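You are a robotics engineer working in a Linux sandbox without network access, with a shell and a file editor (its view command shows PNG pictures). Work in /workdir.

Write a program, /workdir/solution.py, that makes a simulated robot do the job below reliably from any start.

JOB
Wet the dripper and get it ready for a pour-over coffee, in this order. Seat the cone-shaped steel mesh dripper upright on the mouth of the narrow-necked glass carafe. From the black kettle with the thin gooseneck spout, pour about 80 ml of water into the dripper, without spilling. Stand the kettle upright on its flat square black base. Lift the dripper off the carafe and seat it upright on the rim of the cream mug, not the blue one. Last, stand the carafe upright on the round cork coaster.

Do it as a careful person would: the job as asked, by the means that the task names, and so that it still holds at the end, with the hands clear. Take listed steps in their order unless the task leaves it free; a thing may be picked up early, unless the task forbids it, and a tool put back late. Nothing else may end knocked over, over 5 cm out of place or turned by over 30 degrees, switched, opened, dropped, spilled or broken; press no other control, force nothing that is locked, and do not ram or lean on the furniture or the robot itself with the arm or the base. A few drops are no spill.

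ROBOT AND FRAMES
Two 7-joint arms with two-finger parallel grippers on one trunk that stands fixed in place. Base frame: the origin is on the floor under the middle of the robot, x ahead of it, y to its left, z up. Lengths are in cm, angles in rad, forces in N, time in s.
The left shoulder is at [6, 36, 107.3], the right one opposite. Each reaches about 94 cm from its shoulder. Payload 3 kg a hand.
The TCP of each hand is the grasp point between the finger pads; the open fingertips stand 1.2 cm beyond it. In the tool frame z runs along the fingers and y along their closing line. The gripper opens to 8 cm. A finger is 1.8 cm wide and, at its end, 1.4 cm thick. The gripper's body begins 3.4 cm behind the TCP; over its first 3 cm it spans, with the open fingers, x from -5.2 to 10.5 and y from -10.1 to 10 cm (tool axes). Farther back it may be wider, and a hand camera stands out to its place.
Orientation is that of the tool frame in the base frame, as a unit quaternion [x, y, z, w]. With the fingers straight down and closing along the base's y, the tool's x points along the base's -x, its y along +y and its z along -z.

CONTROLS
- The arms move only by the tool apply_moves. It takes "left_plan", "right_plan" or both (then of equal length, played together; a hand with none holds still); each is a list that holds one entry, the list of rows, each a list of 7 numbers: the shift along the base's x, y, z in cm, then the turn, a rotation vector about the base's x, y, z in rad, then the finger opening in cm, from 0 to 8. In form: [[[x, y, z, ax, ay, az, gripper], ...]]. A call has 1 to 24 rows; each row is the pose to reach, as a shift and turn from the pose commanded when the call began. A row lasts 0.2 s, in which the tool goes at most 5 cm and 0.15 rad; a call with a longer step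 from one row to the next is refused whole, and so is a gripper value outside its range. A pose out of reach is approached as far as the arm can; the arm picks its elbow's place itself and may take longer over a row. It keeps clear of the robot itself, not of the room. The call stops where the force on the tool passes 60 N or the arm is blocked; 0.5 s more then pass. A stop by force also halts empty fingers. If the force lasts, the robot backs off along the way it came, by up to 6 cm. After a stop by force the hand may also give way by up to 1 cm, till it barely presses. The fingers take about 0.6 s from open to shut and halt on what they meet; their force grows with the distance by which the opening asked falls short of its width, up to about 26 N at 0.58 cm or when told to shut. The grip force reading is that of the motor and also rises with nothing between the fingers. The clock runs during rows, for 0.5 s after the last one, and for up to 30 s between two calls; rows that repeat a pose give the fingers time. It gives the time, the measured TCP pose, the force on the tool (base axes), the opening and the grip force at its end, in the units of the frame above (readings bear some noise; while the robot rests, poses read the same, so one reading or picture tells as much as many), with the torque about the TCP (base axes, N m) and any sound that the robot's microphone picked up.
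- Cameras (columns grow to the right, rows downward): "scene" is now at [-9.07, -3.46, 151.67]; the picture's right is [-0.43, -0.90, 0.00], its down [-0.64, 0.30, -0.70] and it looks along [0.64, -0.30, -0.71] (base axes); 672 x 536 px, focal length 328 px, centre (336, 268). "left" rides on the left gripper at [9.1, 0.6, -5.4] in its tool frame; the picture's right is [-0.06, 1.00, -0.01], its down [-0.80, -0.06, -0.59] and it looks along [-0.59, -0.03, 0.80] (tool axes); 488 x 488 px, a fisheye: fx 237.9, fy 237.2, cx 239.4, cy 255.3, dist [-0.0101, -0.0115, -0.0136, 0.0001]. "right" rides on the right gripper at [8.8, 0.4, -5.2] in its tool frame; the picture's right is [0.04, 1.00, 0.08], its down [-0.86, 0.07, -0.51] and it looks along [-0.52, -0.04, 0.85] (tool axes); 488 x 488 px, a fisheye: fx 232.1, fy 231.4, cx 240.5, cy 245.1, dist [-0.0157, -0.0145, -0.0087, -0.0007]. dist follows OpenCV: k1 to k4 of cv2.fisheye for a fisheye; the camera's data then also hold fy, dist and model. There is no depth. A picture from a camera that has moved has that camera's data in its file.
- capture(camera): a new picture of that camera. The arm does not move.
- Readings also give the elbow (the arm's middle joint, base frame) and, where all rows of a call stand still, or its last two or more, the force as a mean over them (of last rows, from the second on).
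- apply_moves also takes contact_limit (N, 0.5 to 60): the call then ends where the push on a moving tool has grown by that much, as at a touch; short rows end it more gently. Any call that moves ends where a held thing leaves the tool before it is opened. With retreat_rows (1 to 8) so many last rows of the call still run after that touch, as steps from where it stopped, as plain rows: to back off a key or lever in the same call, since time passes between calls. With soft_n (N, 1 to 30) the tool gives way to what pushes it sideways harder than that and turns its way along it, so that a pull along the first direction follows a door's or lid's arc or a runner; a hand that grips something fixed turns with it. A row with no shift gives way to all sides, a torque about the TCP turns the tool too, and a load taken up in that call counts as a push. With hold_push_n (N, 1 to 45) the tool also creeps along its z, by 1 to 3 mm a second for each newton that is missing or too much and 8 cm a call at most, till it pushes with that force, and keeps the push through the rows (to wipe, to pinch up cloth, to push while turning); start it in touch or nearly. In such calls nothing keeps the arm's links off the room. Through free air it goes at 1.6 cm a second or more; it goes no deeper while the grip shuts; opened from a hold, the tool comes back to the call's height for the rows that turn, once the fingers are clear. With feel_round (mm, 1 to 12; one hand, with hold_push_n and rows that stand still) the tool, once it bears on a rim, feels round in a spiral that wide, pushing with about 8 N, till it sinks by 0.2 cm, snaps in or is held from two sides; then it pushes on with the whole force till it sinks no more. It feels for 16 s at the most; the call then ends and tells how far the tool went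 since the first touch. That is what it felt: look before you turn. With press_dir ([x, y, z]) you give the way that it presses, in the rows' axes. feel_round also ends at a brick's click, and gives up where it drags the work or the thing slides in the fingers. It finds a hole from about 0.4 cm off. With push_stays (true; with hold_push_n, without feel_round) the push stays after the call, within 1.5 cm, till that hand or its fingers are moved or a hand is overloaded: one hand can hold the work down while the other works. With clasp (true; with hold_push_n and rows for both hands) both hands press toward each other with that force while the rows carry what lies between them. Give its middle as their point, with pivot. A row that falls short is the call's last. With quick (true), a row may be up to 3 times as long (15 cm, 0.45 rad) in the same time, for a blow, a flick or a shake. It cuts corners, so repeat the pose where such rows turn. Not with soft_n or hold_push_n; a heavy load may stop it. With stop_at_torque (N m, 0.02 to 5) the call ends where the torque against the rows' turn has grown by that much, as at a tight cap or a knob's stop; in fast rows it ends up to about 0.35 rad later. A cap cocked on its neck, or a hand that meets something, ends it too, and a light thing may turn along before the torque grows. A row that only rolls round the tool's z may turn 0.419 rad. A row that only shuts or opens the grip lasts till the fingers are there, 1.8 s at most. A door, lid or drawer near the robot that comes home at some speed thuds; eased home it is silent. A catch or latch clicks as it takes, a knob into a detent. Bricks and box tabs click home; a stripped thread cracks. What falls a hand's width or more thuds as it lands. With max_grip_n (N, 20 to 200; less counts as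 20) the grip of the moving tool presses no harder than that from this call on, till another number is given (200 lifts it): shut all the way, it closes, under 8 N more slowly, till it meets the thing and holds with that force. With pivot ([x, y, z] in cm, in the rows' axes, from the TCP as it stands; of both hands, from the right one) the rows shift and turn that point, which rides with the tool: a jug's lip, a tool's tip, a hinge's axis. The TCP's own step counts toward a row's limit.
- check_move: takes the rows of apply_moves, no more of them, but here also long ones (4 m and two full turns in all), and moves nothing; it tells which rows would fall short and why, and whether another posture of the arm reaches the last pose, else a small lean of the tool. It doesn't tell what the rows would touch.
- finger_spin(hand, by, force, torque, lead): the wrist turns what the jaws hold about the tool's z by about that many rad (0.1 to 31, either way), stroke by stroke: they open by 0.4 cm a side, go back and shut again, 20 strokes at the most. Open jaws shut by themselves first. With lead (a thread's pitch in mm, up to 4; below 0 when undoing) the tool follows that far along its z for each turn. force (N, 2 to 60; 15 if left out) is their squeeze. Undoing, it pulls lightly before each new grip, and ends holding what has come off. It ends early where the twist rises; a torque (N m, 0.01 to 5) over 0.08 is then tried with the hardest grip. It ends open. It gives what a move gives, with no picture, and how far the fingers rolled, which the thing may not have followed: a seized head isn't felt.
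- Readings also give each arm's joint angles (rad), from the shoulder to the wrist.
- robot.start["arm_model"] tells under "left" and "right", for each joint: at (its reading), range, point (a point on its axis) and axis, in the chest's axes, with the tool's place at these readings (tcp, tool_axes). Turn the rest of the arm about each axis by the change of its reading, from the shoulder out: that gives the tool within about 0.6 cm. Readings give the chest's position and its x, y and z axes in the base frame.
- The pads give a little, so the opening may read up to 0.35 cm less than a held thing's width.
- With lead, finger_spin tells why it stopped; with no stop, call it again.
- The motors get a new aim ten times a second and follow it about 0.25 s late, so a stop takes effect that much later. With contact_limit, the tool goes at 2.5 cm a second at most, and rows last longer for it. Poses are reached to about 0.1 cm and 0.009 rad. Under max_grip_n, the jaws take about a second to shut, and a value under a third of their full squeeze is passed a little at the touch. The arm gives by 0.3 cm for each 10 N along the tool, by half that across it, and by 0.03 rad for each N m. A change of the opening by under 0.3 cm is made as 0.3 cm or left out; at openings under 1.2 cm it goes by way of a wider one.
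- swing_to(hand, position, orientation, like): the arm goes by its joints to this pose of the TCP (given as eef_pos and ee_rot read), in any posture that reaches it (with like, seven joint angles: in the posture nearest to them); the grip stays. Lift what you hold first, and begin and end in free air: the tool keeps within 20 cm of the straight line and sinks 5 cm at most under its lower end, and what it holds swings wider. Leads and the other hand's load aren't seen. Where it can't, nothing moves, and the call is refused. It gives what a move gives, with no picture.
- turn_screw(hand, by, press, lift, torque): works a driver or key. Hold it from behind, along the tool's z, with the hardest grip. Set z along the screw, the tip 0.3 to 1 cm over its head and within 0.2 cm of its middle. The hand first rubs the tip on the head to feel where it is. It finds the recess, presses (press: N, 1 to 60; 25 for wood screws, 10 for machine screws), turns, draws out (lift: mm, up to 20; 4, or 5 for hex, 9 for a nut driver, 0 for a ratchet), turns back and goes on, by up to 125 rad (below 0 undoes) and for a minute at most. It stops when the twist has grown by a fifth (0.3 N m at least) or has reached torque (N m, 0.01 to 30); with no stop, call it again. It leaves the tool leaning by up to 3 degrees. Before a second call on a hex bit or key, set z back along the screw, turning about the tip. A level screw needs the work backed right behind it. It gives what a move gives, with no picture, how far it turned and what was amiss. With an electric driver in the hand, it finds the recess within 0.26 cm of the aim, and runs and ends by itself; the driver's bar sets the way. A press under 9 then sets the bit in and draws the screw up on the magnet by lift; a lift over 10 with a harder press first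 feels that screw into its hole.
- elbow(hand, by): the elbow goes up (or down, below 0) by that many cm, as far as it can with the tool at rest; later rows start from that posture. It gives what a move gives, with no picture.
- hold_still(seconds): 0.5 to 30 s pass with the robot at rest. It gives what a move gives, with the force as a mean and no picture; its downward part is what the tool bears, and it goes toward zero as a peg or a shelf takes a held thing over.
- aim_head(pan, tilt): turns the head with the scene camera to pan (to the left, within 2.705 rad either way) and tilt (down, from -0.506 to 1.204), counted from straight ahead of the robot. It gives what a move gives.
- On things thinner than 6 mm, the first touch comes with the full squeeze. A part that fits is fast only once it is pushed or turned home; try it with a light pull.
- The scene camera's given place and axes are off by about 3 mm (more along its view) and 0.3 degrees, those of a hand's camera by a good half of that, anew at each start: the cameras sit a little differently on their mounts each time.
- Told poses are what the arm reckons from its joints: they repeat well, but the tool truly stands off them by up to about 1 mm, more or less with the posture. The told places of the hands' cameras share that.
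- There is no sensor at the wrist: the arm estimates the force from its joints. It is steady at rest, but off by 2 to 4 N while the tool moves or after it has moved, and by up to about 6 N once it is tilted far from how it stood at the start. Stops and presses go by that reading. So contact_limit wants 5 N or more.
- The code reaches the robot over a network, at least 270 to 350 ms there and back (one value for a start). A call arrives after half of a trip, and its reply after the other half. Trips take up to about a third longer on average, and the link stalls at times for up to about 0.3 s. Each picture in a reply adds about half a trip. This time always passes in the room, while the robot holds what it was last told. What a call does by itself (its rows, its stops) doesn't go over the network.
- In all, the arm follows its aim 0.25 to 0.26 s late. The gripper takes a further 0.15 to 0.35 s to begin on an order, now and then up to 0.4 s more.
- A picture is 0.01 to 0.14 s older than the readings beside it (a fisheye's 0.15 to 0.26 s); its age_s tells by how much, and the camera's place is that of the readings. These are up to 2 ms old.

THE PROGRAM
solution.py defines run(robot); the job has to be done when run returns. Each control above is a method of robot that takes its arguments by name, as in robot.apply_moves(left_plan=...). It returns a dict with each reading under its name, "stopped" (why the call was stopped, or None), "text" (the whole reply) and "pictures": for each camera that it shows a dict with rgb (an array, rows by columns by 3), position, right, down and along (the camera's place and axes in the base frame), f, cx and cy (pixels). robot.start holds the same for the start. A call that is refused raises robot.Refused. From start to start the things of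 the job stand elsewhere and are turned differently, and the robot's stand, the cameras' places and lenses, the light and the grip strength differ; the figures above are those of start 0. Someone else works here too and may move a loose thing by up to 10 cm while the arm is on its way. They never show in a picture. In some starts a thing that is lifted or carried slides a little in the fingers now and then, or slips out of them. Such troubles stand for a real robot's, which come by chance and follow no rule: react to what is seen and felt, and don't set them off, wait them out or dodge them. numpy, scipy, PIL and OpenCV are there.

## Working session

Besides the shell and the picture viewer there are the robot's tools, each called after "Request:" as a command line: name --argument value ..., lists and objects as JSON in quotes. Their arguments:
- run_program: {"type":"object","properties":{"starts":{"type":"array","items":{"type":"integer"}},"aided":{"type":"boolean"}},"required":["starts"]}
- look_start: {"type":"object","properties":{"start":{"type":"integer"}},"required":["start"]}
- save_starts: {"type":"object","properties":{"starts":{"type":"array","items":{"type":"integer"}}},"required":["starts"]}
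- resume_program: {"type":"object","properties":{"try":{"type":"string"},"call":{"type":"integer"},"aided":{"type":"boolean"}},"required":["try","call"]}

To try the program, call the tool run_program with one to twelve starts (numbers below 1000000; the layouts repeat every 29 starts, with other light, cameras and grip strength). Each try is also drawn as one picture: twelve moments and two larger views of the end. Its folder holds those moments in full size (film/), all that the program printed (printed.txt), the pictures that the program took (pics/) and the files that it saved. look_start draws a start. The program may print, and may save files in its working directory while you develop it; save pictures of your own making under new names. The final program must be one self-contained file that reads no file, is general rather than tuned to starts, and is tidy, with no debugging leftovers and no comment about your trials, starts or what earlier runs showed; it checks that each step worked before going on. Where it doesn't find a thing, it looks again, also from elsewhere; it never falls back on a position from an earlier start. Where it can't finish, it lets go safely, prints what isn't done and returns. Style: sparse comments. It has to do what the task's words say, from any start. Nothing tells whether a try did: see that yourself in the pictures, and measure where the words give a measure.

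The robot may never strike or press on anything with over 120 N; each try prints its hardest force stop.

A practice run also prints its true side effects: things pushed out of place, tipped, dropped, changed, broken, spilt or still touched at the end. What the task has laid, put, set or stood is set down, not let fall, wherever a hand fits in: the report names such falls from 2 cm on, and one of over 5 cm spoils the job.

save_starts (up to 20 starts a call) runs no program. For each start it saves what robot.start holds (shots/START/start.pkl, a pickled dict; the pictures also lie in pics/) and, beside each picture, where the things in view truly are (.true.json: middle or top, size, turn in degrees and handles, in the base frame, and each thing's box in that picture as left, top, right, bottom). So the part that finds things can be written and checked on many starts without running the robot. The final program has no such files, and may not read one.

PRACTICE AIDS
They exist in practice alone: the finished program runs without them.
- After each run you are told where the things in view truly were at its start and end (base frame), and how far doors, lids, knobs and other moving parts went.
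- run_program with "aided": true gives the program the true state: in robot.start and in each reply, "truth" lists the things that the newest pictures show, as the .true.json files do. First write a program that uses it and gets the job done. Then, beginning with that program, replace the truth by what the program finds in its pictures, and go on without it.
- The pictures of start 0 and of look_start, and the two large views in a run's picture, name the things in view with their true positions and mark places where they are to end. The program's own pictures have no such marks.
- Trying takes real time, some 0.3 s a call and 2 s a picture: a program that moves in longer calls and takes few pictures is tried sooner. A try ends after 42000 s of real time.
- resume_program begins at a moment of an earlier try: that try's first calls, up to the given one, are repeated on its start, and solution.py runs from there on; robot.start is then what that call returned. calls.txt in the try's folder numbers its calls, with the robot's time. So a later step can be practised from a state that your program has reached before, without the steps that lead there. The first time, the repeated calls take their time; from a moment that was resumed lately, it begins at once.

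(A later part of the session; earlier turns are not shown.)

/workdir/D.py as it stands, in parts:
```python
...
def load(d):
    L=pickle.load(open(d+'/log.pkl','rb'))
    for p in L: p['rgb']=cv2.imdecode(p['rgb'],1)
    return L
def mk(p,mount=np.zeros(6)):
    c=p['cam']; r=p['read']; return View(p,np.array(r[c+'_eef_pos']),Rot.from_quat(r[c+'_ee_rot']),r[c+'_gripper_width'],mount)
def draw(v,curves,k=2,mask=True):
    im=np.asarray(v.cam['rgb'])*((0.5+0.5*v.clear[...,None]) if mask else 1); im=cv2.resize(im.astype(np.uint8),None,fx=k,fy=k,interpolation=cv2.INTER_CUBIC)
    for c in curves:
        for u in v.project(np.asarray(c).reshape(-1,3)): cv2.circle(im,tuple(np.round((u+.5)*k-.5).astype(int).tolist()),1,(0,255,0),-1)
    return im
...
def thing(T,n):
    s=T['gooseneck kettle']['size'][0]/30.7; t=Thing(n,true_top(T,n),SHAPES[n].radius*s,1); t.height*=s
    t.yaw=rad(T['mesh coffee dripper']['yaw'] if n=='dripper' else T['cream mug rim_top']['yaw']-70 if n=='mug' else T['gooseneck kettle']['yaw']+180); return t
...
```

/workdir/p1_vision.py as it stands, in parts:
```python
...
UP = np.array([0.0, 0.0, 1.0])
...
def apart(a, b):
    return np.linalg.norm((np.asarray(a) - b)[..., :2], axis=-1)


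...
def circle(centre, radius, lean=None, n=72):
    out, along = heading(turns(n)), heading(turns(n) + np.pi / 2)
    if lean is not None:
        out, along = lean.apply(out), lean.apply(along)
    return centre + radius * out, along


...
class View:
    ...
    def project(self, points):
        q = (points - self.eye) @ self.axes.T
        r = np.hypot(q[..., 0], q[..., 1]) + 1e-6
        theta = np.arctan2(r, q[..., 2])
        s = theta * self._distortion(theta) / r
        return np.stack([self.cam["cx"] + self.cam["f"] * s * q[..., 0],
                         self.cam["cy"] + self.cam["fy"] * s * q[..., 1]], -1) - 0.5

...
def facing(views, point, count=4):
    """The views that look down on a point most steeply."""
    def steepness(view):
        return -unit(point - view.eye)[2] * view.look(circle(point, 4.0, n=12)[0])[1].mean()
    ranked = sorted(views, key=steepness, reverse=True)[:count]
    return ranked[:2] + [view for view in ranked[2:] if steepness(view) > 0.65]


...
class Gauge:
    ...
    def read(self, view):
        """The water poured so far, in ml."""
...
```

```bash
cd /workdir; for s in 101 102 108 109; do echo == $s; cat runs/014_start$s/log.txt | grep -v "^#27 " | cut -c1-150 | head -32; done
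```

```text
== 101
#26 55s survey 77.55 dri [-0.11 -0.14  0.01] q0.92 [1. 1.] car [-0.09  0.    0.04] q0.90 [1.   0.99] mug [-0.08  0.04 -0.01] q1.00 [1.   0.99] coa [-0
#30 66s locate dripper [-0.1  -0.16  0.01] q1.00 yaw -110
#30 66s SEAT dripper carafe inf true [-14.38  28.59]
#30 66s sides [ 200.  110. -110.  160.]
#33 73s UNCONFIRMED dripper [-0.1  -0.16  0.01] q1.00 [-0.03 -0.13  0.01] q0.68
#33 73s TROUBLE still_there the dripper is no longer where it was
#39 86s locate dripper [-0.09 -0.19  0.01] q1.00 yaw -110
#39 86s SEAT dripper carafe inf true [-14.38  28.59]
#39 86s sides [ 200.  110. -110.  160.]
#42 94s UNCONFIRMED dripper [-0.09 -0.19  0.01] q1.00 [-0.05 -0.17  0.01] q0.63
#42 94s TROUBLE still_there the dripper is no longer where it was
#48 106s locate dripper [-0.08 -0.2   0.01] q0.99 yaw -110
#48 106s SEAT dripper carafe inf true [-14.38  28.59]
#48 106s sides [ 200.  110. -110.  160.]
#51 114s UNCONFIRMED dripper [-0.08 -0.2   0.01] q0.99 [-0.07 -0.16  0.01] q0.61
#51 114s TROUBLE still_there the dripper is no longer where it was
#57 126s locate dripper [-0.07 -0.18  0.01] q0.98 yaw -110
#57 126s SEAT dripper carafe inf true [-14.38  28.59]
#57 126s sides [ 200.  110. -110.  160.]
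#60 134s UNCONFIRMED dripper [-0.07 -0.18  0.01] q0.98 [-0.04 -0.17  0.01] q0.66
#60 134s TROUBLE still_there the dripper is no longer where it was
== 102
#31 64s locate dripper [ 0.04 -0.18  0.14] q1.00 yaw -114
#31 64s SEAT dripper carafe inf true [-0.04 31.86]
#31 64s sides [ 200.  110. -114.  156.]
#34 72s UNCONFIRMED dripper [ 0.04 -0.18  0.14] q1.00 [ 0.06 -0.39  0.14] q0.73
#34 72s TROUBLE still_there the dripper is no longer where it was
#40 85s locate dripper [ 0.02 -0.17  0.14] q0.99 yaw -114
#40 85s SEAT dripper carafe inf true [-0.04 31.86]
#40 85s sides [ 200.  110. -114.  156.]
#43 93s UNCONFIRMED dripper [ 0.02 -0.17  0.14] q0.99 [ 0.06 -0.34  0.14] q0.70
#43 93s TROUBLE still_there the dripper is no longer where it was
#49 106s locate dripper [ 0.02 -0.19  0.14] q0.99 yaw -114
#49 106s SEAT dripper carafe inf true [-0.04 31.86]
#49 106s sides [ 200.  110. -114.  156.]
#52 114s still dripper [ 0.06 -0.37  0.14] q0.76
#56 122s held dripper [-0.2  -0.2   0.44] [-0.6  0.4 -0.6] 0.74 shift 0.49 err [-0.15 -0.37 -0.04] fit [ 0.12 -0.07 -0.37] 3
#59 131s held dripper [ 0.13 -0.1  -0.4 ] [-0.2 -0.4  2.9] 0.75 shift 0.43 err [ 0.05 -0.13 -0.37] fit [-0.2  -0.04 -0.02] 1
#59 131s UNCONFIRMED carafe [-0.06  0.   -0.06] q0.76 [-0.06 -0.01 -0.06] q0.28
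#59 131s sight carafe None
#62 140s held dripper [-0.24  0.11  0.32] [-0.8  1.1 -1.2] 0.75 shift 0.41 err [ 0.16 -0.29  0.11] fit [ 0.12 -0.08 -0.23] 1
#64 144s TROUBLE let_go the dripper met something on its way down
#66 145s held dripper [ 0.1   0.03 -0.06] [ 0.8 -0.1 -0.2] 0.74 shift 0.13 err [ 0.04 -0.09 -0.37] fit [ 0.05 -0.17 -0.28] 2
#67 147s TROUBLE let_go the right hand could not get to [ 40. -12.  80.] (out of reach)
#67 147s sides [ 200.  110. -114.  156.]
#68 150s TROUBLE move_dripper the right hand could not get to [ 41. -12. 106.] (out of reach)
#69 153s TROUBLE let_go the right hand could not get to [ 40. -12.  82.] (out of reach)
== 108
#31 67s locate dripper [ 0.03 -0.27  0.08] q1.00 yaw -100
#31 67s SEAT dripper carafe inf true [-7.68 28.57]
#31 67s sides [ 200.  100. -100.  160.]
#34 75s UNCONFIRMED dripper [ 0.03 -0.27  0.08] q1.00 [-0.05 -0.14  0.08] q0.73
#34 75s TROUBLE still_there the dripper is no longer where it was
#40 88s locate dripper [ 0.04 -0.31  0.08] q0.99 yaw -100
#40 88s SEAT dripper carafe inf true [-7.68 28.57]
#40 88s sides [ 200.  100. -100.  160.]
#43 96s UNCONFIRMED dripper [ 0.04 -0.31  0.08] q0.99 [-0.04 -0.18  0.08] q0.74
#43 96s TROUBLE still_there the dripper is no longer where it was
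#49 109s locate dripper [ 0.07 -0.28  0.08] q0.99 yaw -100
#49 109s SEAT dripper carafe inf true [-7.68 28.57]
#49 109s sides [ 200.  100. -100.  160.]
#52 117s UNCONFIRMED dripper [ 0.07 -0.28  0.08] q0.99 [-0.06 -0.18  0.08] q0.73
#52 117s TROUBLE still_there the dripper is no longer where it was
#58 130s locate dripper [ 0.05 -0.28  0.08] q1.00 yaw -100
#58 130s SEAT dripper carafe inf true [-7.68 28.57]
#58 130s sides [ 200.  100. -100.  160.]
#61 138s UNCONFIRMED dripper [ 0.05 -0.28  0.08] q1.00 [-0.08 -0.18  0.08] q0.72
#61 138s TROUBLE still_there the dripper is no longer where it was
== 109
#26 56s survey 74.13 dri [-0.04 -0.07  0.02] q0.92 [0.97 0.97] car [0.05 0.04 0.11] q0.78 [0.97 0.97] mug [-0.01 -0.05  0.04] q0.99 [0.97 0.97] coa [0
#30 67s locate dripper [-0.02 -0.1   0.02] q0.97 yaw -136
#30 67s SEAT dripper carafe inf true [-8.74 35.81]
#30 67s sides [ 180.  120. -136.  164.]
#33 74s still dripper [-0.07 -0.1   0.02] q0.79
#37 82s held dripper [-0.06 -0.17  0.1 ] [-0.7 -0.7 -1.6] 0.86 shift 0.23 err [-0.1  -0.22 -0.21] fit [ 0.1  -0.06 -0.27] 4
#40 90s held dripper [ 0.12 -0.12 -0.2 ] [ 0.1 -1.2  1. ] 0.85 shift 0.24 err [-0.24 -0.05 -0.15] fit [-0.3  -0.09  0.05] 1
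#40 90s UNCONFIRMED carafe [0.05 0.04 0.11] q0.78 [0.02 0.03 0.11] q0.36
#40 90s sight carafe None
#43 98s held dripper [-0.05 -0.14  0.13] [-0.8 -0.6 -1.6] 0.84 shift 0.22 err [-0.13 -0.16 -0.1 ] fit [ 0.06 -0.02 -0.19] 1
#53 119s locate carafe [0.02 0.06 0.11] q0.64 yaw 0
#57 124s locate dripper [-0.01 -0.12  0.02] q0.99 yaw -138
#57 124s SEAT dripper carafe inf true [-8.72 35.99]
#57 124s sides [ 180.  120. -138.  162.]
#60 132s UNCONFIRMED dripper [-7.21  5.68  0.02] q0.99 [-7.1   5.51  0.02] q0.19
#60 132s TROUBLE still_there the dripper is no longer where it was
#66 144s UNCONFIRMED dripper [-7.21  5.68  0.02] q0.99 [-7.37  5.86  0.02] q0.03
#66 144s locate dripper [-0.08 -0.1   0.02] q0.95 yaw -136
#66 144s SEAT dripper carafe inf true [-1.52 30.19]
#66 144s sides [ 170.  110. -136.  164.]
#69 151s still dripper [-0.07 -0.06  0.02] q0.84
#73 159s held dripper [-0.09 -0.32  0.15] [-1.3  0.5 -1.8] 0.89 shift 0.23 err [-0.29 -0.09 -0.15] fit [ 0.04 -0.04 -0.2 ] 3
#76 166s held dripper [ 0.06 -0.35 -0.18] [-0.6  0.2  0.2] 0.80 shift 0.33 err [-0.25  0.18 -0.2 ] fit [-0.26 -0.02  0.1 ] 0
#76 166s UNCONFIRMED carafe [0.02 0.06 0.11] q0.64 [0.02 0.06 0.11] q0.00
#76 166s sight carafe None
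#79 175s held dripper [-0.04 -0.25  0.2 ] [-1.6  0.6 -2.4] 0.86 shift 0.23 err [-0.19 -0.11 -0.11] fit [ 0.11 -0.08 -0.22] 0
#89 195s locate carafe [-0.02  0.08  0.11] q0.64 yaw 0
#93 201s locate dripper [-0.   -0.16  0.02] q0.98 yaw -136
#93 201s SEAT dripper carafe inf true [-1.34 30.11]
#93 201s sides [ 170.  110. -136.  164.]
#96 209s still dripper [-0.03 -0.05  0.02] q0.84
#100 217s held dripper [-0.14 -0.1   0.08] [-1.2  0.7 -2.2] 0.86 shift 0.14 err [-0.12 -0.18 -0.15] fit [ 0.02 -0.03 -0.21] 3
```

```bash
cd /workdir && tail -n +33 runs/014_start109/log.txt | cut -c1-150; cat mont.py; cat > v.py <<'EOF'
exec(open('D.py').read())
ims=[]
for a in sys.argv[1:]:
    d,ns,*nm=a.split(':'); L=load(glob.glob('runs/'+d.replace('_','_start'))[0])
    for n in ns.split(','):
        p=[p for p in L if p['n']<=int(n)][-1]; v=mk(p,p.get('mount',np.zeros(6)))
        cs=[circle(t.top,t.radius,n=24)[0] for t in (thing(p['T'],x) for x in nm)]
        im=draw(v,cs,1.0); cv2.putText(im,'%s #%d'%(d,p['n']),(4,14),0,.5,(255,255,0)); ims.append(im)
while len(ims)%3 and len(ims)>3: ims.append(0*ims[0])
cv2.imwrite('pics/v.png',np.vstack([np.hstack(ims[i:i+3]) for i in range(0,len(ims),3)])[...,::-1])
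EOF
python v.py 014_101:33:dripper 014_102:34:dripper 014_102:59:carafe 014_109:40,76:carafe 014_107:8:mug
```

```text
#103 225s held dripper [-0.02 -0.2  -0.24] [-0.5  0.3 -0.1] 0.79 shift 0.27 err [-0.24 -0.03 -0.12] fit [-0.24 -0.06  0.16] 1
#103 225s UNCONFIRMED carafe [-0.02  0.08  0.11] q0.64 [-0.02  0.08  0.11] q0.00
#103 225s sight carafe [-3.22  1.11  0.11] q0.46
#105 228s held dripper [ 0.03 -0.17 -0.2 ] [-0.2 -0.2 -0.5] 0.80 shift 0.25 err [-0.29  0.02 -0.13] fit [-0.27 -0.04  0.12] 1
#105 228s UNCONFIRMED carafe [-3.22  1.11  0.11] q0.46 [-3.22  1.11  0.11] q0.00
#105 228s sight carafe [-4.14 13.    0.11] q0.43
#107 232s held dripper [-0.04 -0.15 -0.17] [-0.1 -0.1 -0.1] 0.83 shift 0.22 err [-0.23  0.04 -0.17] fit [-0.17  0.01  0.05] 1
#107 232s UNCONFIRMED carafe [-4.14 13.    0.11] q0.43 [-4.14 13.    0.11] q0.00
#107 232s sight carafe [-0.14  0.03  0.11] q0.82
#110 241s held dripper [-0.18 -0.11  0.13] [-1.1  0.9 -2.5] 0.86 shift 0.18 err [-0.2  -0.17 -0.16] fit [-0.01 -0.   -0.23] 1
#120 262s locate carafe [0.   0.06 0.11] q0.63 yaw 0
#124 267s locate dripper [ 0.01 -0.13  0.02] q0.97 yaw -134
#124 267s SEAT dripper carafe inf true [-1.29 30.26]
#124 267s sides [ 170.  110. -134.  166.]
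#127 273s still dripper [-0.08 -0.06  0.02] q0.79
#131 281s held dripper [-0.03 -0.28  0.13] [-1.5  0.5 -2.5] 0.88 shift 0.17 err [-0.27 -0.13 -0.15] fit [ 0.03 -0.1  -0.2 ] 3
#134 289s held dripper [ 0.03 -0.27 -0.21] [-0.6  0.4  0. ] 0.76 shift 0.29 err [-0.26  0.14 -0.14] fit [-0.29  0.03  0.14] 1
#134 289s UNCONFIRMED carafe [0.   0.06 0.11] q0.63 [0.85 0.25 0.11] q0.00
#134 289s sight carafe None
#137 298s held dripper [-0.1  -0.32  0.12] [-1.2  1.1 -2.2] 0.86 shift 0.21 err [-0.24 -0.07 -0.27] fit [ 0.08 -0.04 -0.24] 1
#147 317s locate carafe [0.02 0.07 0.11] q0.62 yaw 0
#151 322s locate dripper [-0.03 -0.19  0.02] q0.97 yaw -134
#151 322s SEAT dripper carafe inf true [-1.11 30.38]
#155 326s locate dripper [-0.05 -0.2   0.02] q0.98 yaw -134
#155 326s SEAT dripper carafe inf true [-1.11 30.38]
#155 326s sides [ 170.  110. -134.  166.]
#158 333s still dripper [-0.15 -0.17  0.02] q0.87
#162 340s held dripper [-0.08 -0.27  0.03] [-1.6  0.5 -2. ] 0.84 shift 0.09 err [-0.22 -0.17 -0.23] fit [ 0.01 -0.09 -0.21] 4
#165 348s held dripper [ 0.24 -0.23 -0.24] [-0.3 -1.3 -1.7] 0.77 shift 0.31 err [-0.17  0.12 -0.25] fit [-0.21 -0.02  0.05] 1
#165 348s UNCONFIRMED carafe [0.02 0.07 0.11] q0.62 [ 0.33 -0.06  0.11] q0.00
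#165 348s sight carafe [ 9.52 18.23  0.61] q0.43
#167 353s held dripper [ 0.08 -0.22 -0.27] [-0.3 -0.1 -0.1] 0.77 shift 0.32 err [-0.13  0.03 -0.17] fit [-0.18 -0.04  0.15] 1
#167 353s UNCONFIRMED carafe [ 9.52 18.23  0.61] q0.43 [10.29 18.39  0.61] q0.00
#167 353s sight carafe [0.05 0.73 1.11] q0.83
#169 357s held dripper [ 0.04 -0.24 -0.3 ] [-0.4  0.1 -0. ] 0.78 shift 0.35 err [-0.24  0.05 -0.24] fit [-0.26 -0.01  0.12] 1
#169 357s UNCONFIRMED carafe [0.05 0.73 1.11] q0.83 [0.93 0.52 1.11] q0.14
#169 357s sight carafe [-3.28  1.45  0.61] q0.46
#172 366s held dripper [-0.17 -0.02  0.34] [-1.7  0.9 -1.5] 0.85 shift 0.43 err [-0.18 -0.16  0.17] fit [-0.01 -0.03 -0.19] 1
#182 386s UNCONFIRMED carafe [-3.28  1.45  0.61] q0.46 [-3.08  1.48  0.61] q0.06
#182 386s locate carafe [-0.39 -0.12  1.11] q0.49 yaw 0
#186 392s locate dripper [-0.03 -0.09  0.02] q0.99 yaw -132
#186 392s SEAT dripper carafe inf true [-1.43 30.3 ]
#186 392s sides [ 170.  110. -132.  168.]
#189 400s still dripper [-0.1  -0.01  0.02] q0.85
#193 407s held dripper [-0.15 -0.2   0.12] [-1.3  1.  -2.1] 0.82 shift 0.15 err [-0.24 -0.2  -0.19] fit [-0.01 -0.08 -0.24] 3
#196 415s held dripper [ 0.06 -0.29 -0.21] [-0.9 -0.3 -1.3] 0.80 shift 0.25 err [-0.29  0.07 -0.16] fit [-0.24 -0.06  0.12] 1
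#196 415s sight carafe [-1.14 -0.14  1.11] q0.47
#200 421s held dripper [ 0.07 -0.19 -0.24] [-0.1  0.1 -1.1] 0.88 shift 0.31 err [-0.23  0.06 -0.12] fit [-0.25 -0.01  0.2 ] 1
#209 435s UNCONFIRMED dripper [0.22 0.16 1.  ] q0.85 [-0.2   0.02  1.  ] q0.28
#213 442s UNCONFIRMED dripper [0.22 0.16 1.  ] q0.85 [-0.1  -0.41  1.  ] q0.40
#229 465s TROUBLE locate the dripper is not to be seen standing upright
#233 471s UNCONFIRMED dripper [0.22 0.16 1.  ] q0.85 [-0.19 -0.02  1.  ] q0.28
#237 478s UNCONFIRMED dripper [0.22 0.16 1.  ] q0.85 [ 0.17 -0.26  1.  ] q0.55
#253 501s TROUBLE locate the dripper is not to be seen standing upright
import sys,glob
from PIL import Image,ImageDraw
def mont(files,out,cols=3,scale=1.,crop=None):
    ims=[Image.open(f).convert('RGB') if isinstance(f,str) else Image.fromarray(f) for f in files]
    if crop: ims=[i.crop(crop) for i in ims]
    ims=[i.resize((int(i.width*scale),int(i.height*scale)),Image.LANCZOS) for i in ims]
    w=max(i.width for i in ims);h=max(i.height for i in ims)
    W=Image.new('RGB',(w*min(cols,len(ims)),h*((len(ims)+cols-1)//cols)))
    for k,i in enumerate(ims):
        if isinstance(files[k],str): ImageDraw.Draw(i).text((2,2),files[k][-40:],fill=(0,255,0))
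        W.paste(i,((k%cols)*w,(k//cols)*h))
    W.save(out)
if __name__=='__main__':
    mont(sys.argv[3:],'pics/m.png',int(sys.argv[1]),float(sys.argv[2]))
```

View /workdir/pics/v.png

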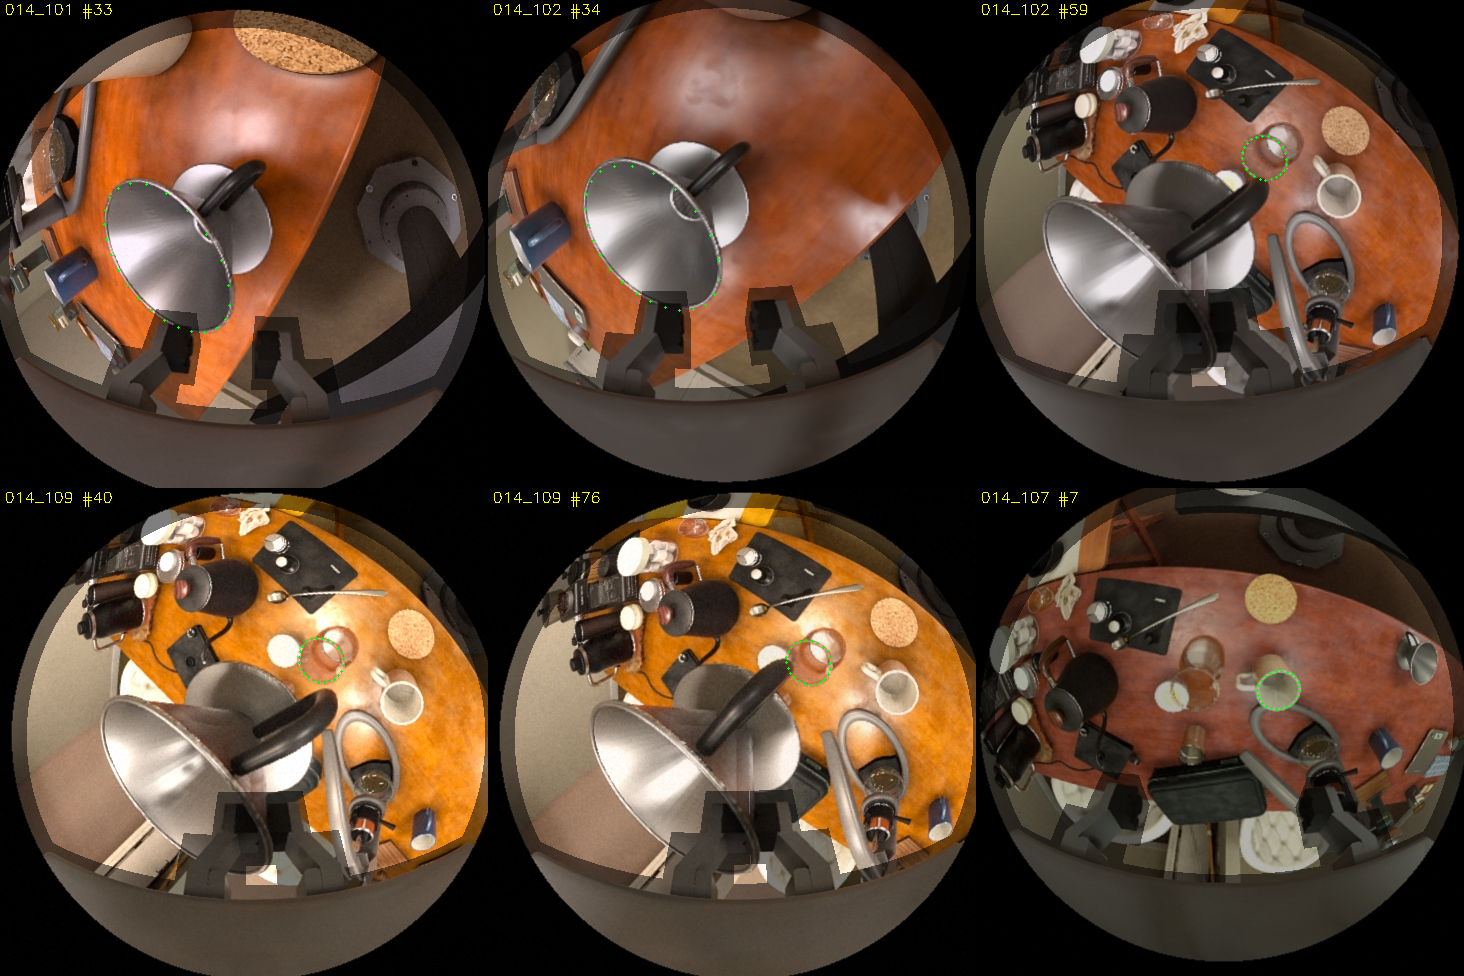

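```bash
cd /workdir && for s in 100 103 104 105 106 110 111; do echo == $s; grep -E "UNCONF|TROUBLE|POURED|held kettle|still|sight" runs/014_start$s/log.txt | cut -c1-130 | sed 's/  */ /g' | head -24; grep -E "SEAT" runs/014_start$s/log.txt | grep -v inf | sed 's/  */ /g' | awk '{printf "%s %s:%s%s%s%s%s ", $1, substr($5,1,3), $6,$8,$9,$10,$11} END {print ""}'; done
```

```text
== 100
#33 75s UNCONFIRMED dripper [-0. -0.21 -0.18] q1.00 [-0.01 -0. -0.18] q0.71
#33 75s TROUBLE still_there the dripper is no longer where it was
#42 98s still dripper [ 0.03 0.07 -0.18] q0.81
#49 115s sight carafe [ 0.1 -0.07 -0.18] q0.56
#77 159s still kettle [ 0.02 0.09 -0.21] q0.67
#94 194s held kettle [-0.18 0.02 -0.12] [-0. -2.7 0.1] 0.72 shift 1.30 err [-0. -0.47 -0.5 ] fit [ 0.03 -0.02 0.05] 7
#178 270s POURED 75.48 [76. 75. 75.] gauge 1.60 0.24 49.22
#195 310s UNCONFIRMED kettle [-1.68 0.27 -0.11] q0.99 [-1.1 0.1 -0.11] q0.16
#203 325s still dripper [-0.01 0.4 -0.26] q0.85
#210 338s sight mug [ 0.04 -0.02 -0.19] q1.00
#234 375s still carafe [ 0.07 0.09 -0.18] q0.79
#242 388s sight coaster [-0.03 -0.02 -0.17] q0.89
#62 car:0.24[0.42-0.06] #66 car:0.24[0.42-0.06] #195 bas:0.30[-0.27-0.16] #223 mug:0.14[0.04-0.16] #250 coa:0.17[0.-0.2] #254 bas:0.27[-0.27-0.16] #258 mug:0.15[0.04-0.16] #262 coa:0.15[0.-0.2] 
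== 103
#33 70s UNCONFIRMED dripper [-6.22 -3.9 -0.04] q0.99 [-6.26 -3.9 -0.04] q0.11
#33 70s TROUBLE still_there the dripper is no longer where it was
#39 81s UNCONFIRMED dripper [-6.22 -3.9 -0.04] q0.99 [-6.11 -3.72 -0.04] q0.12
#42 87s still dripper [ 0.21 0.11 -0.04] q0.76
#49 105s sight carafe [ 0.02 0.14 -0.01] q0.78
#69 139s still dripper [ 0.22 0.39 -0.12] q0.87
#75 151s sight carafe [-0.01 0.06 -0.01] q0.44
#99 193s still kettle [-0.03 0.07 -0.11] q0.64
#199 304s POURED 79.70 [82. 80. 80. 79.] gauge 1.79 0.25 43.80
#216 347s UNCONFIRMED kettle [-2.81 0.53 -0.01] q0.94 [-3.25 0.27 -0.01] q0.09
#224 360s still dripper [ 0.26 0.27 -0.12] q0.81
#232 374s sight mug [ 0.05 0.03 -0.03] q1.00
#248 405s still dripper [ 0.14 0.33 -0.04] q0.79
#254 416s sight mug [ 0.02 0.13 -0.03] q1.00
#278 454s still carafe [ 0.04 0.18 -0.01] q0.92
#286 470s sight coaster [-0.01 0.1 0.01] q0.97
#62 car:0.24[-0.240.12] #66 car:0.34[-0.240.12] #88 car:0.11[-0.15-0.22] #216 bas:0.25[0.16-0.16] #245 mug:0.60[0.5-0.22] #267 mug:0.14[-0.16-0.01] #294 coa:0.18[0.-0.1] #298 bas:0.24[0.16-0.16] #302 mug:0.13[-0.16-0.01] #306 coa:0.17[0.-0.1] 
== 104
#34 71s still dripper [ 0.2 -0.12 0.17] q0.89
#41 89s sight carafe [-0.06 -0.06 0.18] q0.85
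#69 134s still kettle [-0.24 -0.15 0.24] q0.60
#84 165s held kettle [-0.36 -0.02 -0.33] [0.1 4.3 0.1] 0.78 shift 1.31 err [0.18 0.09 0.61] fit [ 0.2 -0.13 0.4 ] 3
#163 234s POURED 80.27 [81. 80. 80.] gauge 1.81 0.24 47.59
#180 274s UNCONFIRMED kettle [-3. -0.61 0.34] q0.94 [-3.49 -0.5 0.34] q0.12
#188 286s still dripper [0.11 0.21 0.15] q0.89
#196 299s sight mug [-0.06 0.04 0.15] q1.00
#220 340s still carafe [ 0.06 -0. 0.18] q0.83
#228 354s sight coaster [0.06 0.03 0.14] q1.00
#54 car:0.13[-0.05-0.17] #58 car:0.15[-0.05-0.17] #180 bas:0.48[-0.160.37] #209 mug:0.13[-0.27-0.17] #236 coa:0.17[0.-0.1] #240 bas:0.41[-0.160.37] #244 mug:0.17[-0.27-0.17] #248 coa:0.24[0.-0.1] 
== 105
#34 71s still dripper [0.13 0.27 0.05] q0.79
#41 88s sight carafe [-0.06 0.09 0.08] q0.92
#69 134s still kettle [ 0.14 0.13 -0.09] q0.67
#84 164s held kettle [0.22 0.01 0.09] [-0.1 0.8 -0.2] 0.56 shift 0.55 err [ 0.1 -0.13 -0.35] fit [ 0.04 -0.36 -0.65] 3
#84 164s held kettle [ 0.37 0.01 -0.15] [-0. -3.1 -0.1] 0.91 shift 1.35 err [ 0.1 -0.13 -0.35] fit [ 0.07 -0.25 0.14] 3
#122 198s held kettle [-0.09 -0.01 -0.2 ] [0.1 2. 0.1] 0.85 shift 0.61 err [ 0.05 -0.14 0.24] fit [ 0.06 -0.34 0.24] 27
#162 233s POURED 78.06 [79. 78. 78.] gauge 1.84 0.27 36.09
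#179 273s UNCONFIRMED kettle [-2.68 0.21 0.01] q0.94 [-3.09 0.07 0.01] q0.10
#187 286s still dripper [0.21 0.26 0. ] q0.87
#194 299s sight mug [-0.03 0.16 0.09] q1.00
#218 336s still carafe [0.05 0.13 0.08] q0.72
#226 350s sight coaster [-0.06 0.02 0.06] q0.92
#54 car:0.16[-0.08-0.2] #58 car:0.15[-0.08-0.2] #179 bas:0.42[0.43-0.06] #207 mug:0.14[0.11-0.17] #234 coa:0.12[-0.2-0.1] #238 bas:0.47[0.43-0.06] #242 mug:0.15[0.11-0.17] #246 coa:0.12[-0.2-0.1] 
== 106
#34 74s still dripper [-0.17 -0.02 0.16] q0.87
#41 91s UNCONFIRMED carafe [-0.06 0.06 0.16] q0.77 [-0.03 0.14 0.16] q0.22
#41 91s sight carafe [-10.88 12.56 0.16] q0.42
#43 95s UNCONFIRMED carafe [-10.88 12.56 0.16] q0.42 [-10.9 13.52 0.16] q0.17
#43 95s sight carafe None
#56 123s UNCONFIRMED carafe [-10.88 12.56 0.16] q0.42 [-10.73 12.83 0.16] q0.07
#63 137s still dripper [-0.22 0.04 0.16] q0.87
#70 153s UNCONFIRMED carafe [-0.48 0.52 0.66] q0.56 [-0.48 0.65 0.66] q0.17
#70 153s sight carafe None
#90 196s still dripper [-0.22 0.04 0.16] q0.79
#97 212s UNCONFIRMED carafe [-0.19 0.19 0.66] q0.50 [-0.19 0.19 0.66] q0.00
#97 212s sight carafe None
#121 262s still dripper [-0.28 0.06 0.16] q0.77
#128 279s UNCONFIRMED carafe [-0.2 0.19 0.66] q0.49 [ 0.36 -0.16 0.66] q0.17
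#128 279s sight carafe None
#148 320s still dripper [-0.25 0.03 0.16] q0.79
#155 336s UNCONFIRMED carafe [-0.17 0.17 0.66] q0.49 [0.38 0.19 0.66] q0.08
#155 336s sight carafe None
#175 382s still dripper [-0.23 -0.03 0.16] q0.76
#182 399s sight carafe [0.22 0.56 0.66] q0.49
#195 421s UNCONFIRMED dripper [-0.47 0.1 0.56] q0.76 [-0.31 0.2 0.56] q0.71
#199 426s UNCONFIRMED dripper [-0.26 0.15 0.43] q0.85 [-0.3 0.22 0.43] q0.70
#202 433s still dripper [-0.46 -0.41 0.43] q0.84
#209 446s sight carafe [-0.25 -0.11 0.66] q0.53
#195 car:0.26[0.710.55] #199 car:0.28[0.710.55] #222 car:0.26[0.15-0.24] #244 car:0.70[0.350.19] #266 car:0.29[0.13-0.23] #389 bas:0.25[0.080.14] #418 mug:0.20[0.25-0.07] #445 coa:0.21[0.30.1] #449 bas:0.30[0.080.14] #453 mug:0.20[0.25-0.07] #457 coa:0.30[0.30.1] 
== 110
#34 72s UNCONFIRMED dripper [-5.22 -1.51 0.11] q0.99 [-5.39 -1.48 0.11] q0.10
#34 72s TROUBLE still_there the dripper is no longer where it was
#40 83s UNCONFIRMED dripper [-5.22 -1.51 0.11] q0.99 [-5.25 -1.28 0.11] q0.03
#43 89s still dripper [-0.23 -0.14 0.11] q0.95
#50 105s UNCONFIRMED carafe [-0.04 -0.13 0.04] q0.76 [ 0.05 -0.01 0.04] q0.38
#50 105s sight carafe [-0.11 0.07 0.54] q0.48
#63 127s UNCONFIRMED dripper [-0.29 0.08 0.52] q0.95 [-0.37 0.09 0.52] q0.59
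#78 150s UNCONFIRMED kettle [-0.13 -0.17 -0.07] q0.85 [-0.16 -0.2 -0.07] q0.54
#78 150s TROUBLE still_there the kettle is no longer where it was
#85 161s UNCONFIRMED dripper [-0.32 0.04 0.39] q0.84 [-0.32 0.09 0.39] q0.71
#96 178s still kettle [-0.19 -0.14 -0.07] q0.56
#112 211s held kettle [-0.71 -0.03 -0.4 ] [ 0.1 -0.2 0.3] 0.83 shift 0.88 err [-0.02 -0.47 -0.21] fit [0.09 0.03 0.47] 1
#191 286s POURED 78.10 [79. 78. 78.] gauge 2.07 0.25 29.47
#208 325s UNCONFIRMED kettle [-2.26 -0.31 0.03] q0.88 [-2.37 -0.37 0.03] q0.10
#216 338s still dripper [-0.64 0.18 0.39] q0.86
#223 350s sight mug [-0.02 -0.06 0.1 ] q0.88
#247 384s still carafe [-0.3 -0.31 0.54] q0.85
#255 398s sight coaster [-0.05 -0.12 0.06] q1.00
#267 421s UNCONFIRMED kettle [-0.16 -0.26 0.03] q0.61 [-0.11 -0.23 0.03] q0.50
#63 car:0.06[0.16-0.04] #67 car:0.08[0.16-0.04] #85 car:0.05[0.16-0.04] #208 bas:0.44[-0.290.05] #236 mug:0.19[0.35-0.07] #263 coa:0.16[0.30.] #267 bas:0.40[-0.290.05] #271 mug:0.22[0.35-0.07] #275 coa:0.18[0.30.] 
== 111
#33 70s still dripper [ 0.2 -0.01 0.02] q0.89
#40 86s sight carafe [ 0.02 0.1 -0.02] q0.74
#68 132s still kettle [-0.13 -0.08 -0.03] q0.61
#83 164s held kettle [-0.49 -0.02 -0.17] [ 0.1 -1.9 0.3] 0.74 shift 1.19 err [-0.09 -0.44 -0.51] fit [0.03 0.09 0.15] 4
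#164 239s POURED 82.92 [85. 83. 83.] gauge 1.73 0.27 46.71
#181 280s UNCONFIRMED kettle [-1.98 0.47 0.07] q0.89 [-2.07 0.32 0.07] q0.08
#189 293s still dripper [ 0.26 0.25 -0.09] q0.84
#196 306s sight mug [ 0.05 -0.07 -0. ] q1.00
#220 343s still carafe [ 0.09 0.08 -0.02] q0.75
#228 362s sight coaster [-0. 0.08 0.03] q1.00
#53 car:0.12[-0.04-0.16] #57 car:0.10[-0.04-0.16] #181 bas:0.23[-0.350.04] #209 mug:0.15[-0.08-0.29] #236 coa:0.18[0.1-0.1] #240 bas:0.19[-0.350.04] #244 mug:0.14[-0.08-0.29] #248 coa:0.20[0.1-0.1] 
```

```bash
cd /workdir && cat > t10.py <<'EOF'
import pickle,numpy as np,glob
np.set_printoptions(precision=2,suppress=True,linewidth=200)
C=pickle.load(open('runs/014_start102/calls.pkl','rb'))
for n,r in C:
    if 49<n<70: print(n,r['right_eef_pos'],np.array(r['right_joint angles']))
S=pickle.load(open(glob.glob('shots/*/start.pkl')[0],'rb')); m=S['arm_model']['right']; print(m.keys() if isinstance(m,dict) else m); print(m)
EOF
python t10.py
```

```text
50 [38.52, -12.45, 106.28] [ 0.38 -0.67  0.3   2.85  0.09  0.5  -1.32]
51 [38.52, -12.47, 83.67] [-1.5  -0.32  2.15  2.92 -0.25 -0.39 -0.93]
53 [40.61, -11.82, 79.33] [-1.75 -0.54  2.38  2.79 -0.37 -0.52 -0.78]
54 [40.7, -11.78, 79.44] [-1.74 -0.54  2.37  2.8  -0.36 -0.54 -0.79]
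55 [40.56, -11.84, 81.28] [-1.7  -0.45  2.31  2.82 -0.37 -0.46 -0.81]
57 [40.58, -11.81, 109.26] [ 0.41 -0.62  0.23  2.75  0.04  0.56 -1.32]
58 [43.1, -37.3, 116.05] [-0.42 -0.8   0.5   2.57 -0.15  1.1  -0.31]
60 [40.45, -11.9, 108.74] [ 0.43 -0.64  0.22  2.81 -0.04  0.44 -1.3 ]
61 [40.48, -11.98, 81.33] [-1.69 -0.49  2.35  2.85 -0.22 -0.57 -0.93]
63 [40.49, -12.03, 80.99] [-1.93 -0.43  2.63  2.85  0.02 -0.57 -1.19]
64 [40.59, -11.91, 80.72] [-1.94 -0.44  2.64  2.84  0.   -0.57 -1.17]
65 [40.6, -12.12, 81.8] [-2.14 -0.37  2.86  2.86  0.16 -0.58 -1.34]
67 [40.59, -12.1, 81.8] [-2.14 -0.37  2.86  2.86  0.16 -0.58 -1.34]
68 [40.53, -12.12, 103.72] [-1.61  0.24  2.5   2.4   2.38 -0.57 -3.64]
69 [40.55, -12.2, 82.45] [-1.87 -0.38  2.55  2.87 -0.02 -0.55 -1.15]
dict_keys(['at', 'range', 'point', 'axis', 'slides', 'tcp', 'tool_axes'])
{'at': [-0.37071, -0.47647, -0.02443, 2.36841, -0.01204, 1.25, -0.38886], 'range': [[-2.86234, 2.86234], [-1.72788, 1.72788], [-2.86234, 2.86234], [0.10472, 3.03687], [-2.86234, 2.86234], [-0.57596, 3.12414], [-3.64774, 2.07694]], 'point': [[6.0, -36.0, 0.0], [6.0, -36.0, 0.0], [-7.51, -30.75, 28.08], [-0.75, -33.59, 31.86], [35.34, -48.48, 27.56], [35.34, -48.48, 27.56], [43.48, -51.81, 16.86]], 'axis': [[0.0, 0.0, 1.0], [0.3622, 0.9321, 0.0], [-0.4275, 0.1662, 0.8886], [0.3824, 0.9239, 0.0112], [0.8781, -0.3596, -0.3158], [0.3789, 0.9254, -0.0003], [-0.0005, -0.0001, -1.0]], 'slides': [False, False, False, False, False, False, False], 'tcp': [43.47, -51.81, 6.86], 'tool_axes': [[-1.0, -0.0002, 0.0005], [-0.0002, 1.0, -0.0001], [-0.0005, -0.0001, -1.0]]}
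```

```bash
cd /workdir && cat > t11.py <<'EOF'
exec(open('D.py').read())
ims=[]
for s in (102,106,109,110,107):
    L=load('runs/014_start%d'%s); row=[]
    c=thing(L[10]['T'],'carafe')
    V=[(p,mk(p,p.get('mount',np.zeros(6)))) for p in L if p['cam']=='right' and p['n']<60]
    best=facing([v for p,v in V if p['n']<27],c.top)[:2]+[v for p,v in V if p['tag']=='check_dripper' and apart(v.eye,c.top)<16][:1]
    for v in (best+best)[:3]:
        u=v.project(c.top-6*UP); im=cv2.getRectSubPix(np.asarray(v.cam['rgb']),(120,120),tuple(map(float,u))); row.append(cv2.resize(im,None,fx=2.3,fy=2.3,interpolation=cv2.INTER_CUBIC))
    ims.append(np.vstack(row))
cv2.imwrite('pics/v.png',np.hstack(ims)[...,::-1])
lo=np.array([-2.86,-1.73,-2.86,.1,-2.86,-.576,-3.65]); hi=np.array([2.86,1.73,2.86,3.04,2.86,3.12,2.08])
for d in sorted(glob.glob('runs/01[24]_*')):
    C=pickle.load(open(d+'/calls.pkl','rb'))
    print(d[-8:],*[np.minimum(J-lo,hi-J).min(0) for J in (np.array([r[s+'_joint angles'] for n,r in C]) for s in('right','left'))])
EOF
python t11.py
```

```text
_start23 [2.29 0.69 2.15 0.19 1.91 1.01 1.04] [2.36 0.78 1.2  0.65 2.53 0.78 1.02]
2_start4 [1.73 0.49 0.64 0.01 1.85 0.42 0.99] [2.05 0.68 2.09 0.67 1.92 1.39 0.38]
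start100 [0.33 0.26 0.29 0.12 1.42 0.24 1.09] [2.15 0.72 2.21 0.66 1.59 1.21 0.51]
start101 [2.19 0.83 1.31 0.09 2.37 0.44 1.18] [2.05 0.66 2.31 0.67 2.37 1.36 1.12]
start102 [ 0.72  0.67 -0.    0.04  0.48  0.    0.01] [2.14 0.71 2.35 0.66 2.43 1.42 1.24]
start103 [1.41 0.72 0.58 0.04 1.61 0.4  1.08] [1.98 0.71 2.35 0.66 1.66 1.22 0.58]
start104 [2.08 0.88 1.7  0.23 1.28 0.67 0.79] [2.27 0.77 2.23 0.65 1.53 1.11 0.54]
start105 [1.88 0.58 0.72 0.05 2.16 0.62 1.16] [2.27 0.76 2.05 0.65 1.52 1.29 0.49]
start106 [1.31 0.89 1.05 0.1  1.2  0.32 1.07] [2.2  0.78 2.21 0.65 1.49 1.23 0.55]
start107 [0.28 0.26 1.17 0.4  1.43 1.   1.16] [2.13 0.72 2.37 0.66 2.45 1.42 1.25]
start108 [1.39 0.83 0.62 0.16 0.94 0.25 1.15] [2.06 0.66 2.31 0.67 2.37 1.37 1.14]
start109 [1.23 0.65 0.58 0.11 1.16 0.54 0.7 ] [2.27 0.76 2.41 0.65 2.49 1.45 1.36]
start110 [2.1  0.6  1.67 0.19 1.82 0.95 0.97] [2.   0.63 2.14 0.67 1.82 1.15 0.54]
start111 [1.64 0.73 0.66 0.07 2.12 0.73 1.09] [2.   0.73 2.3  0.66 1.63 1.33 0.61]
```

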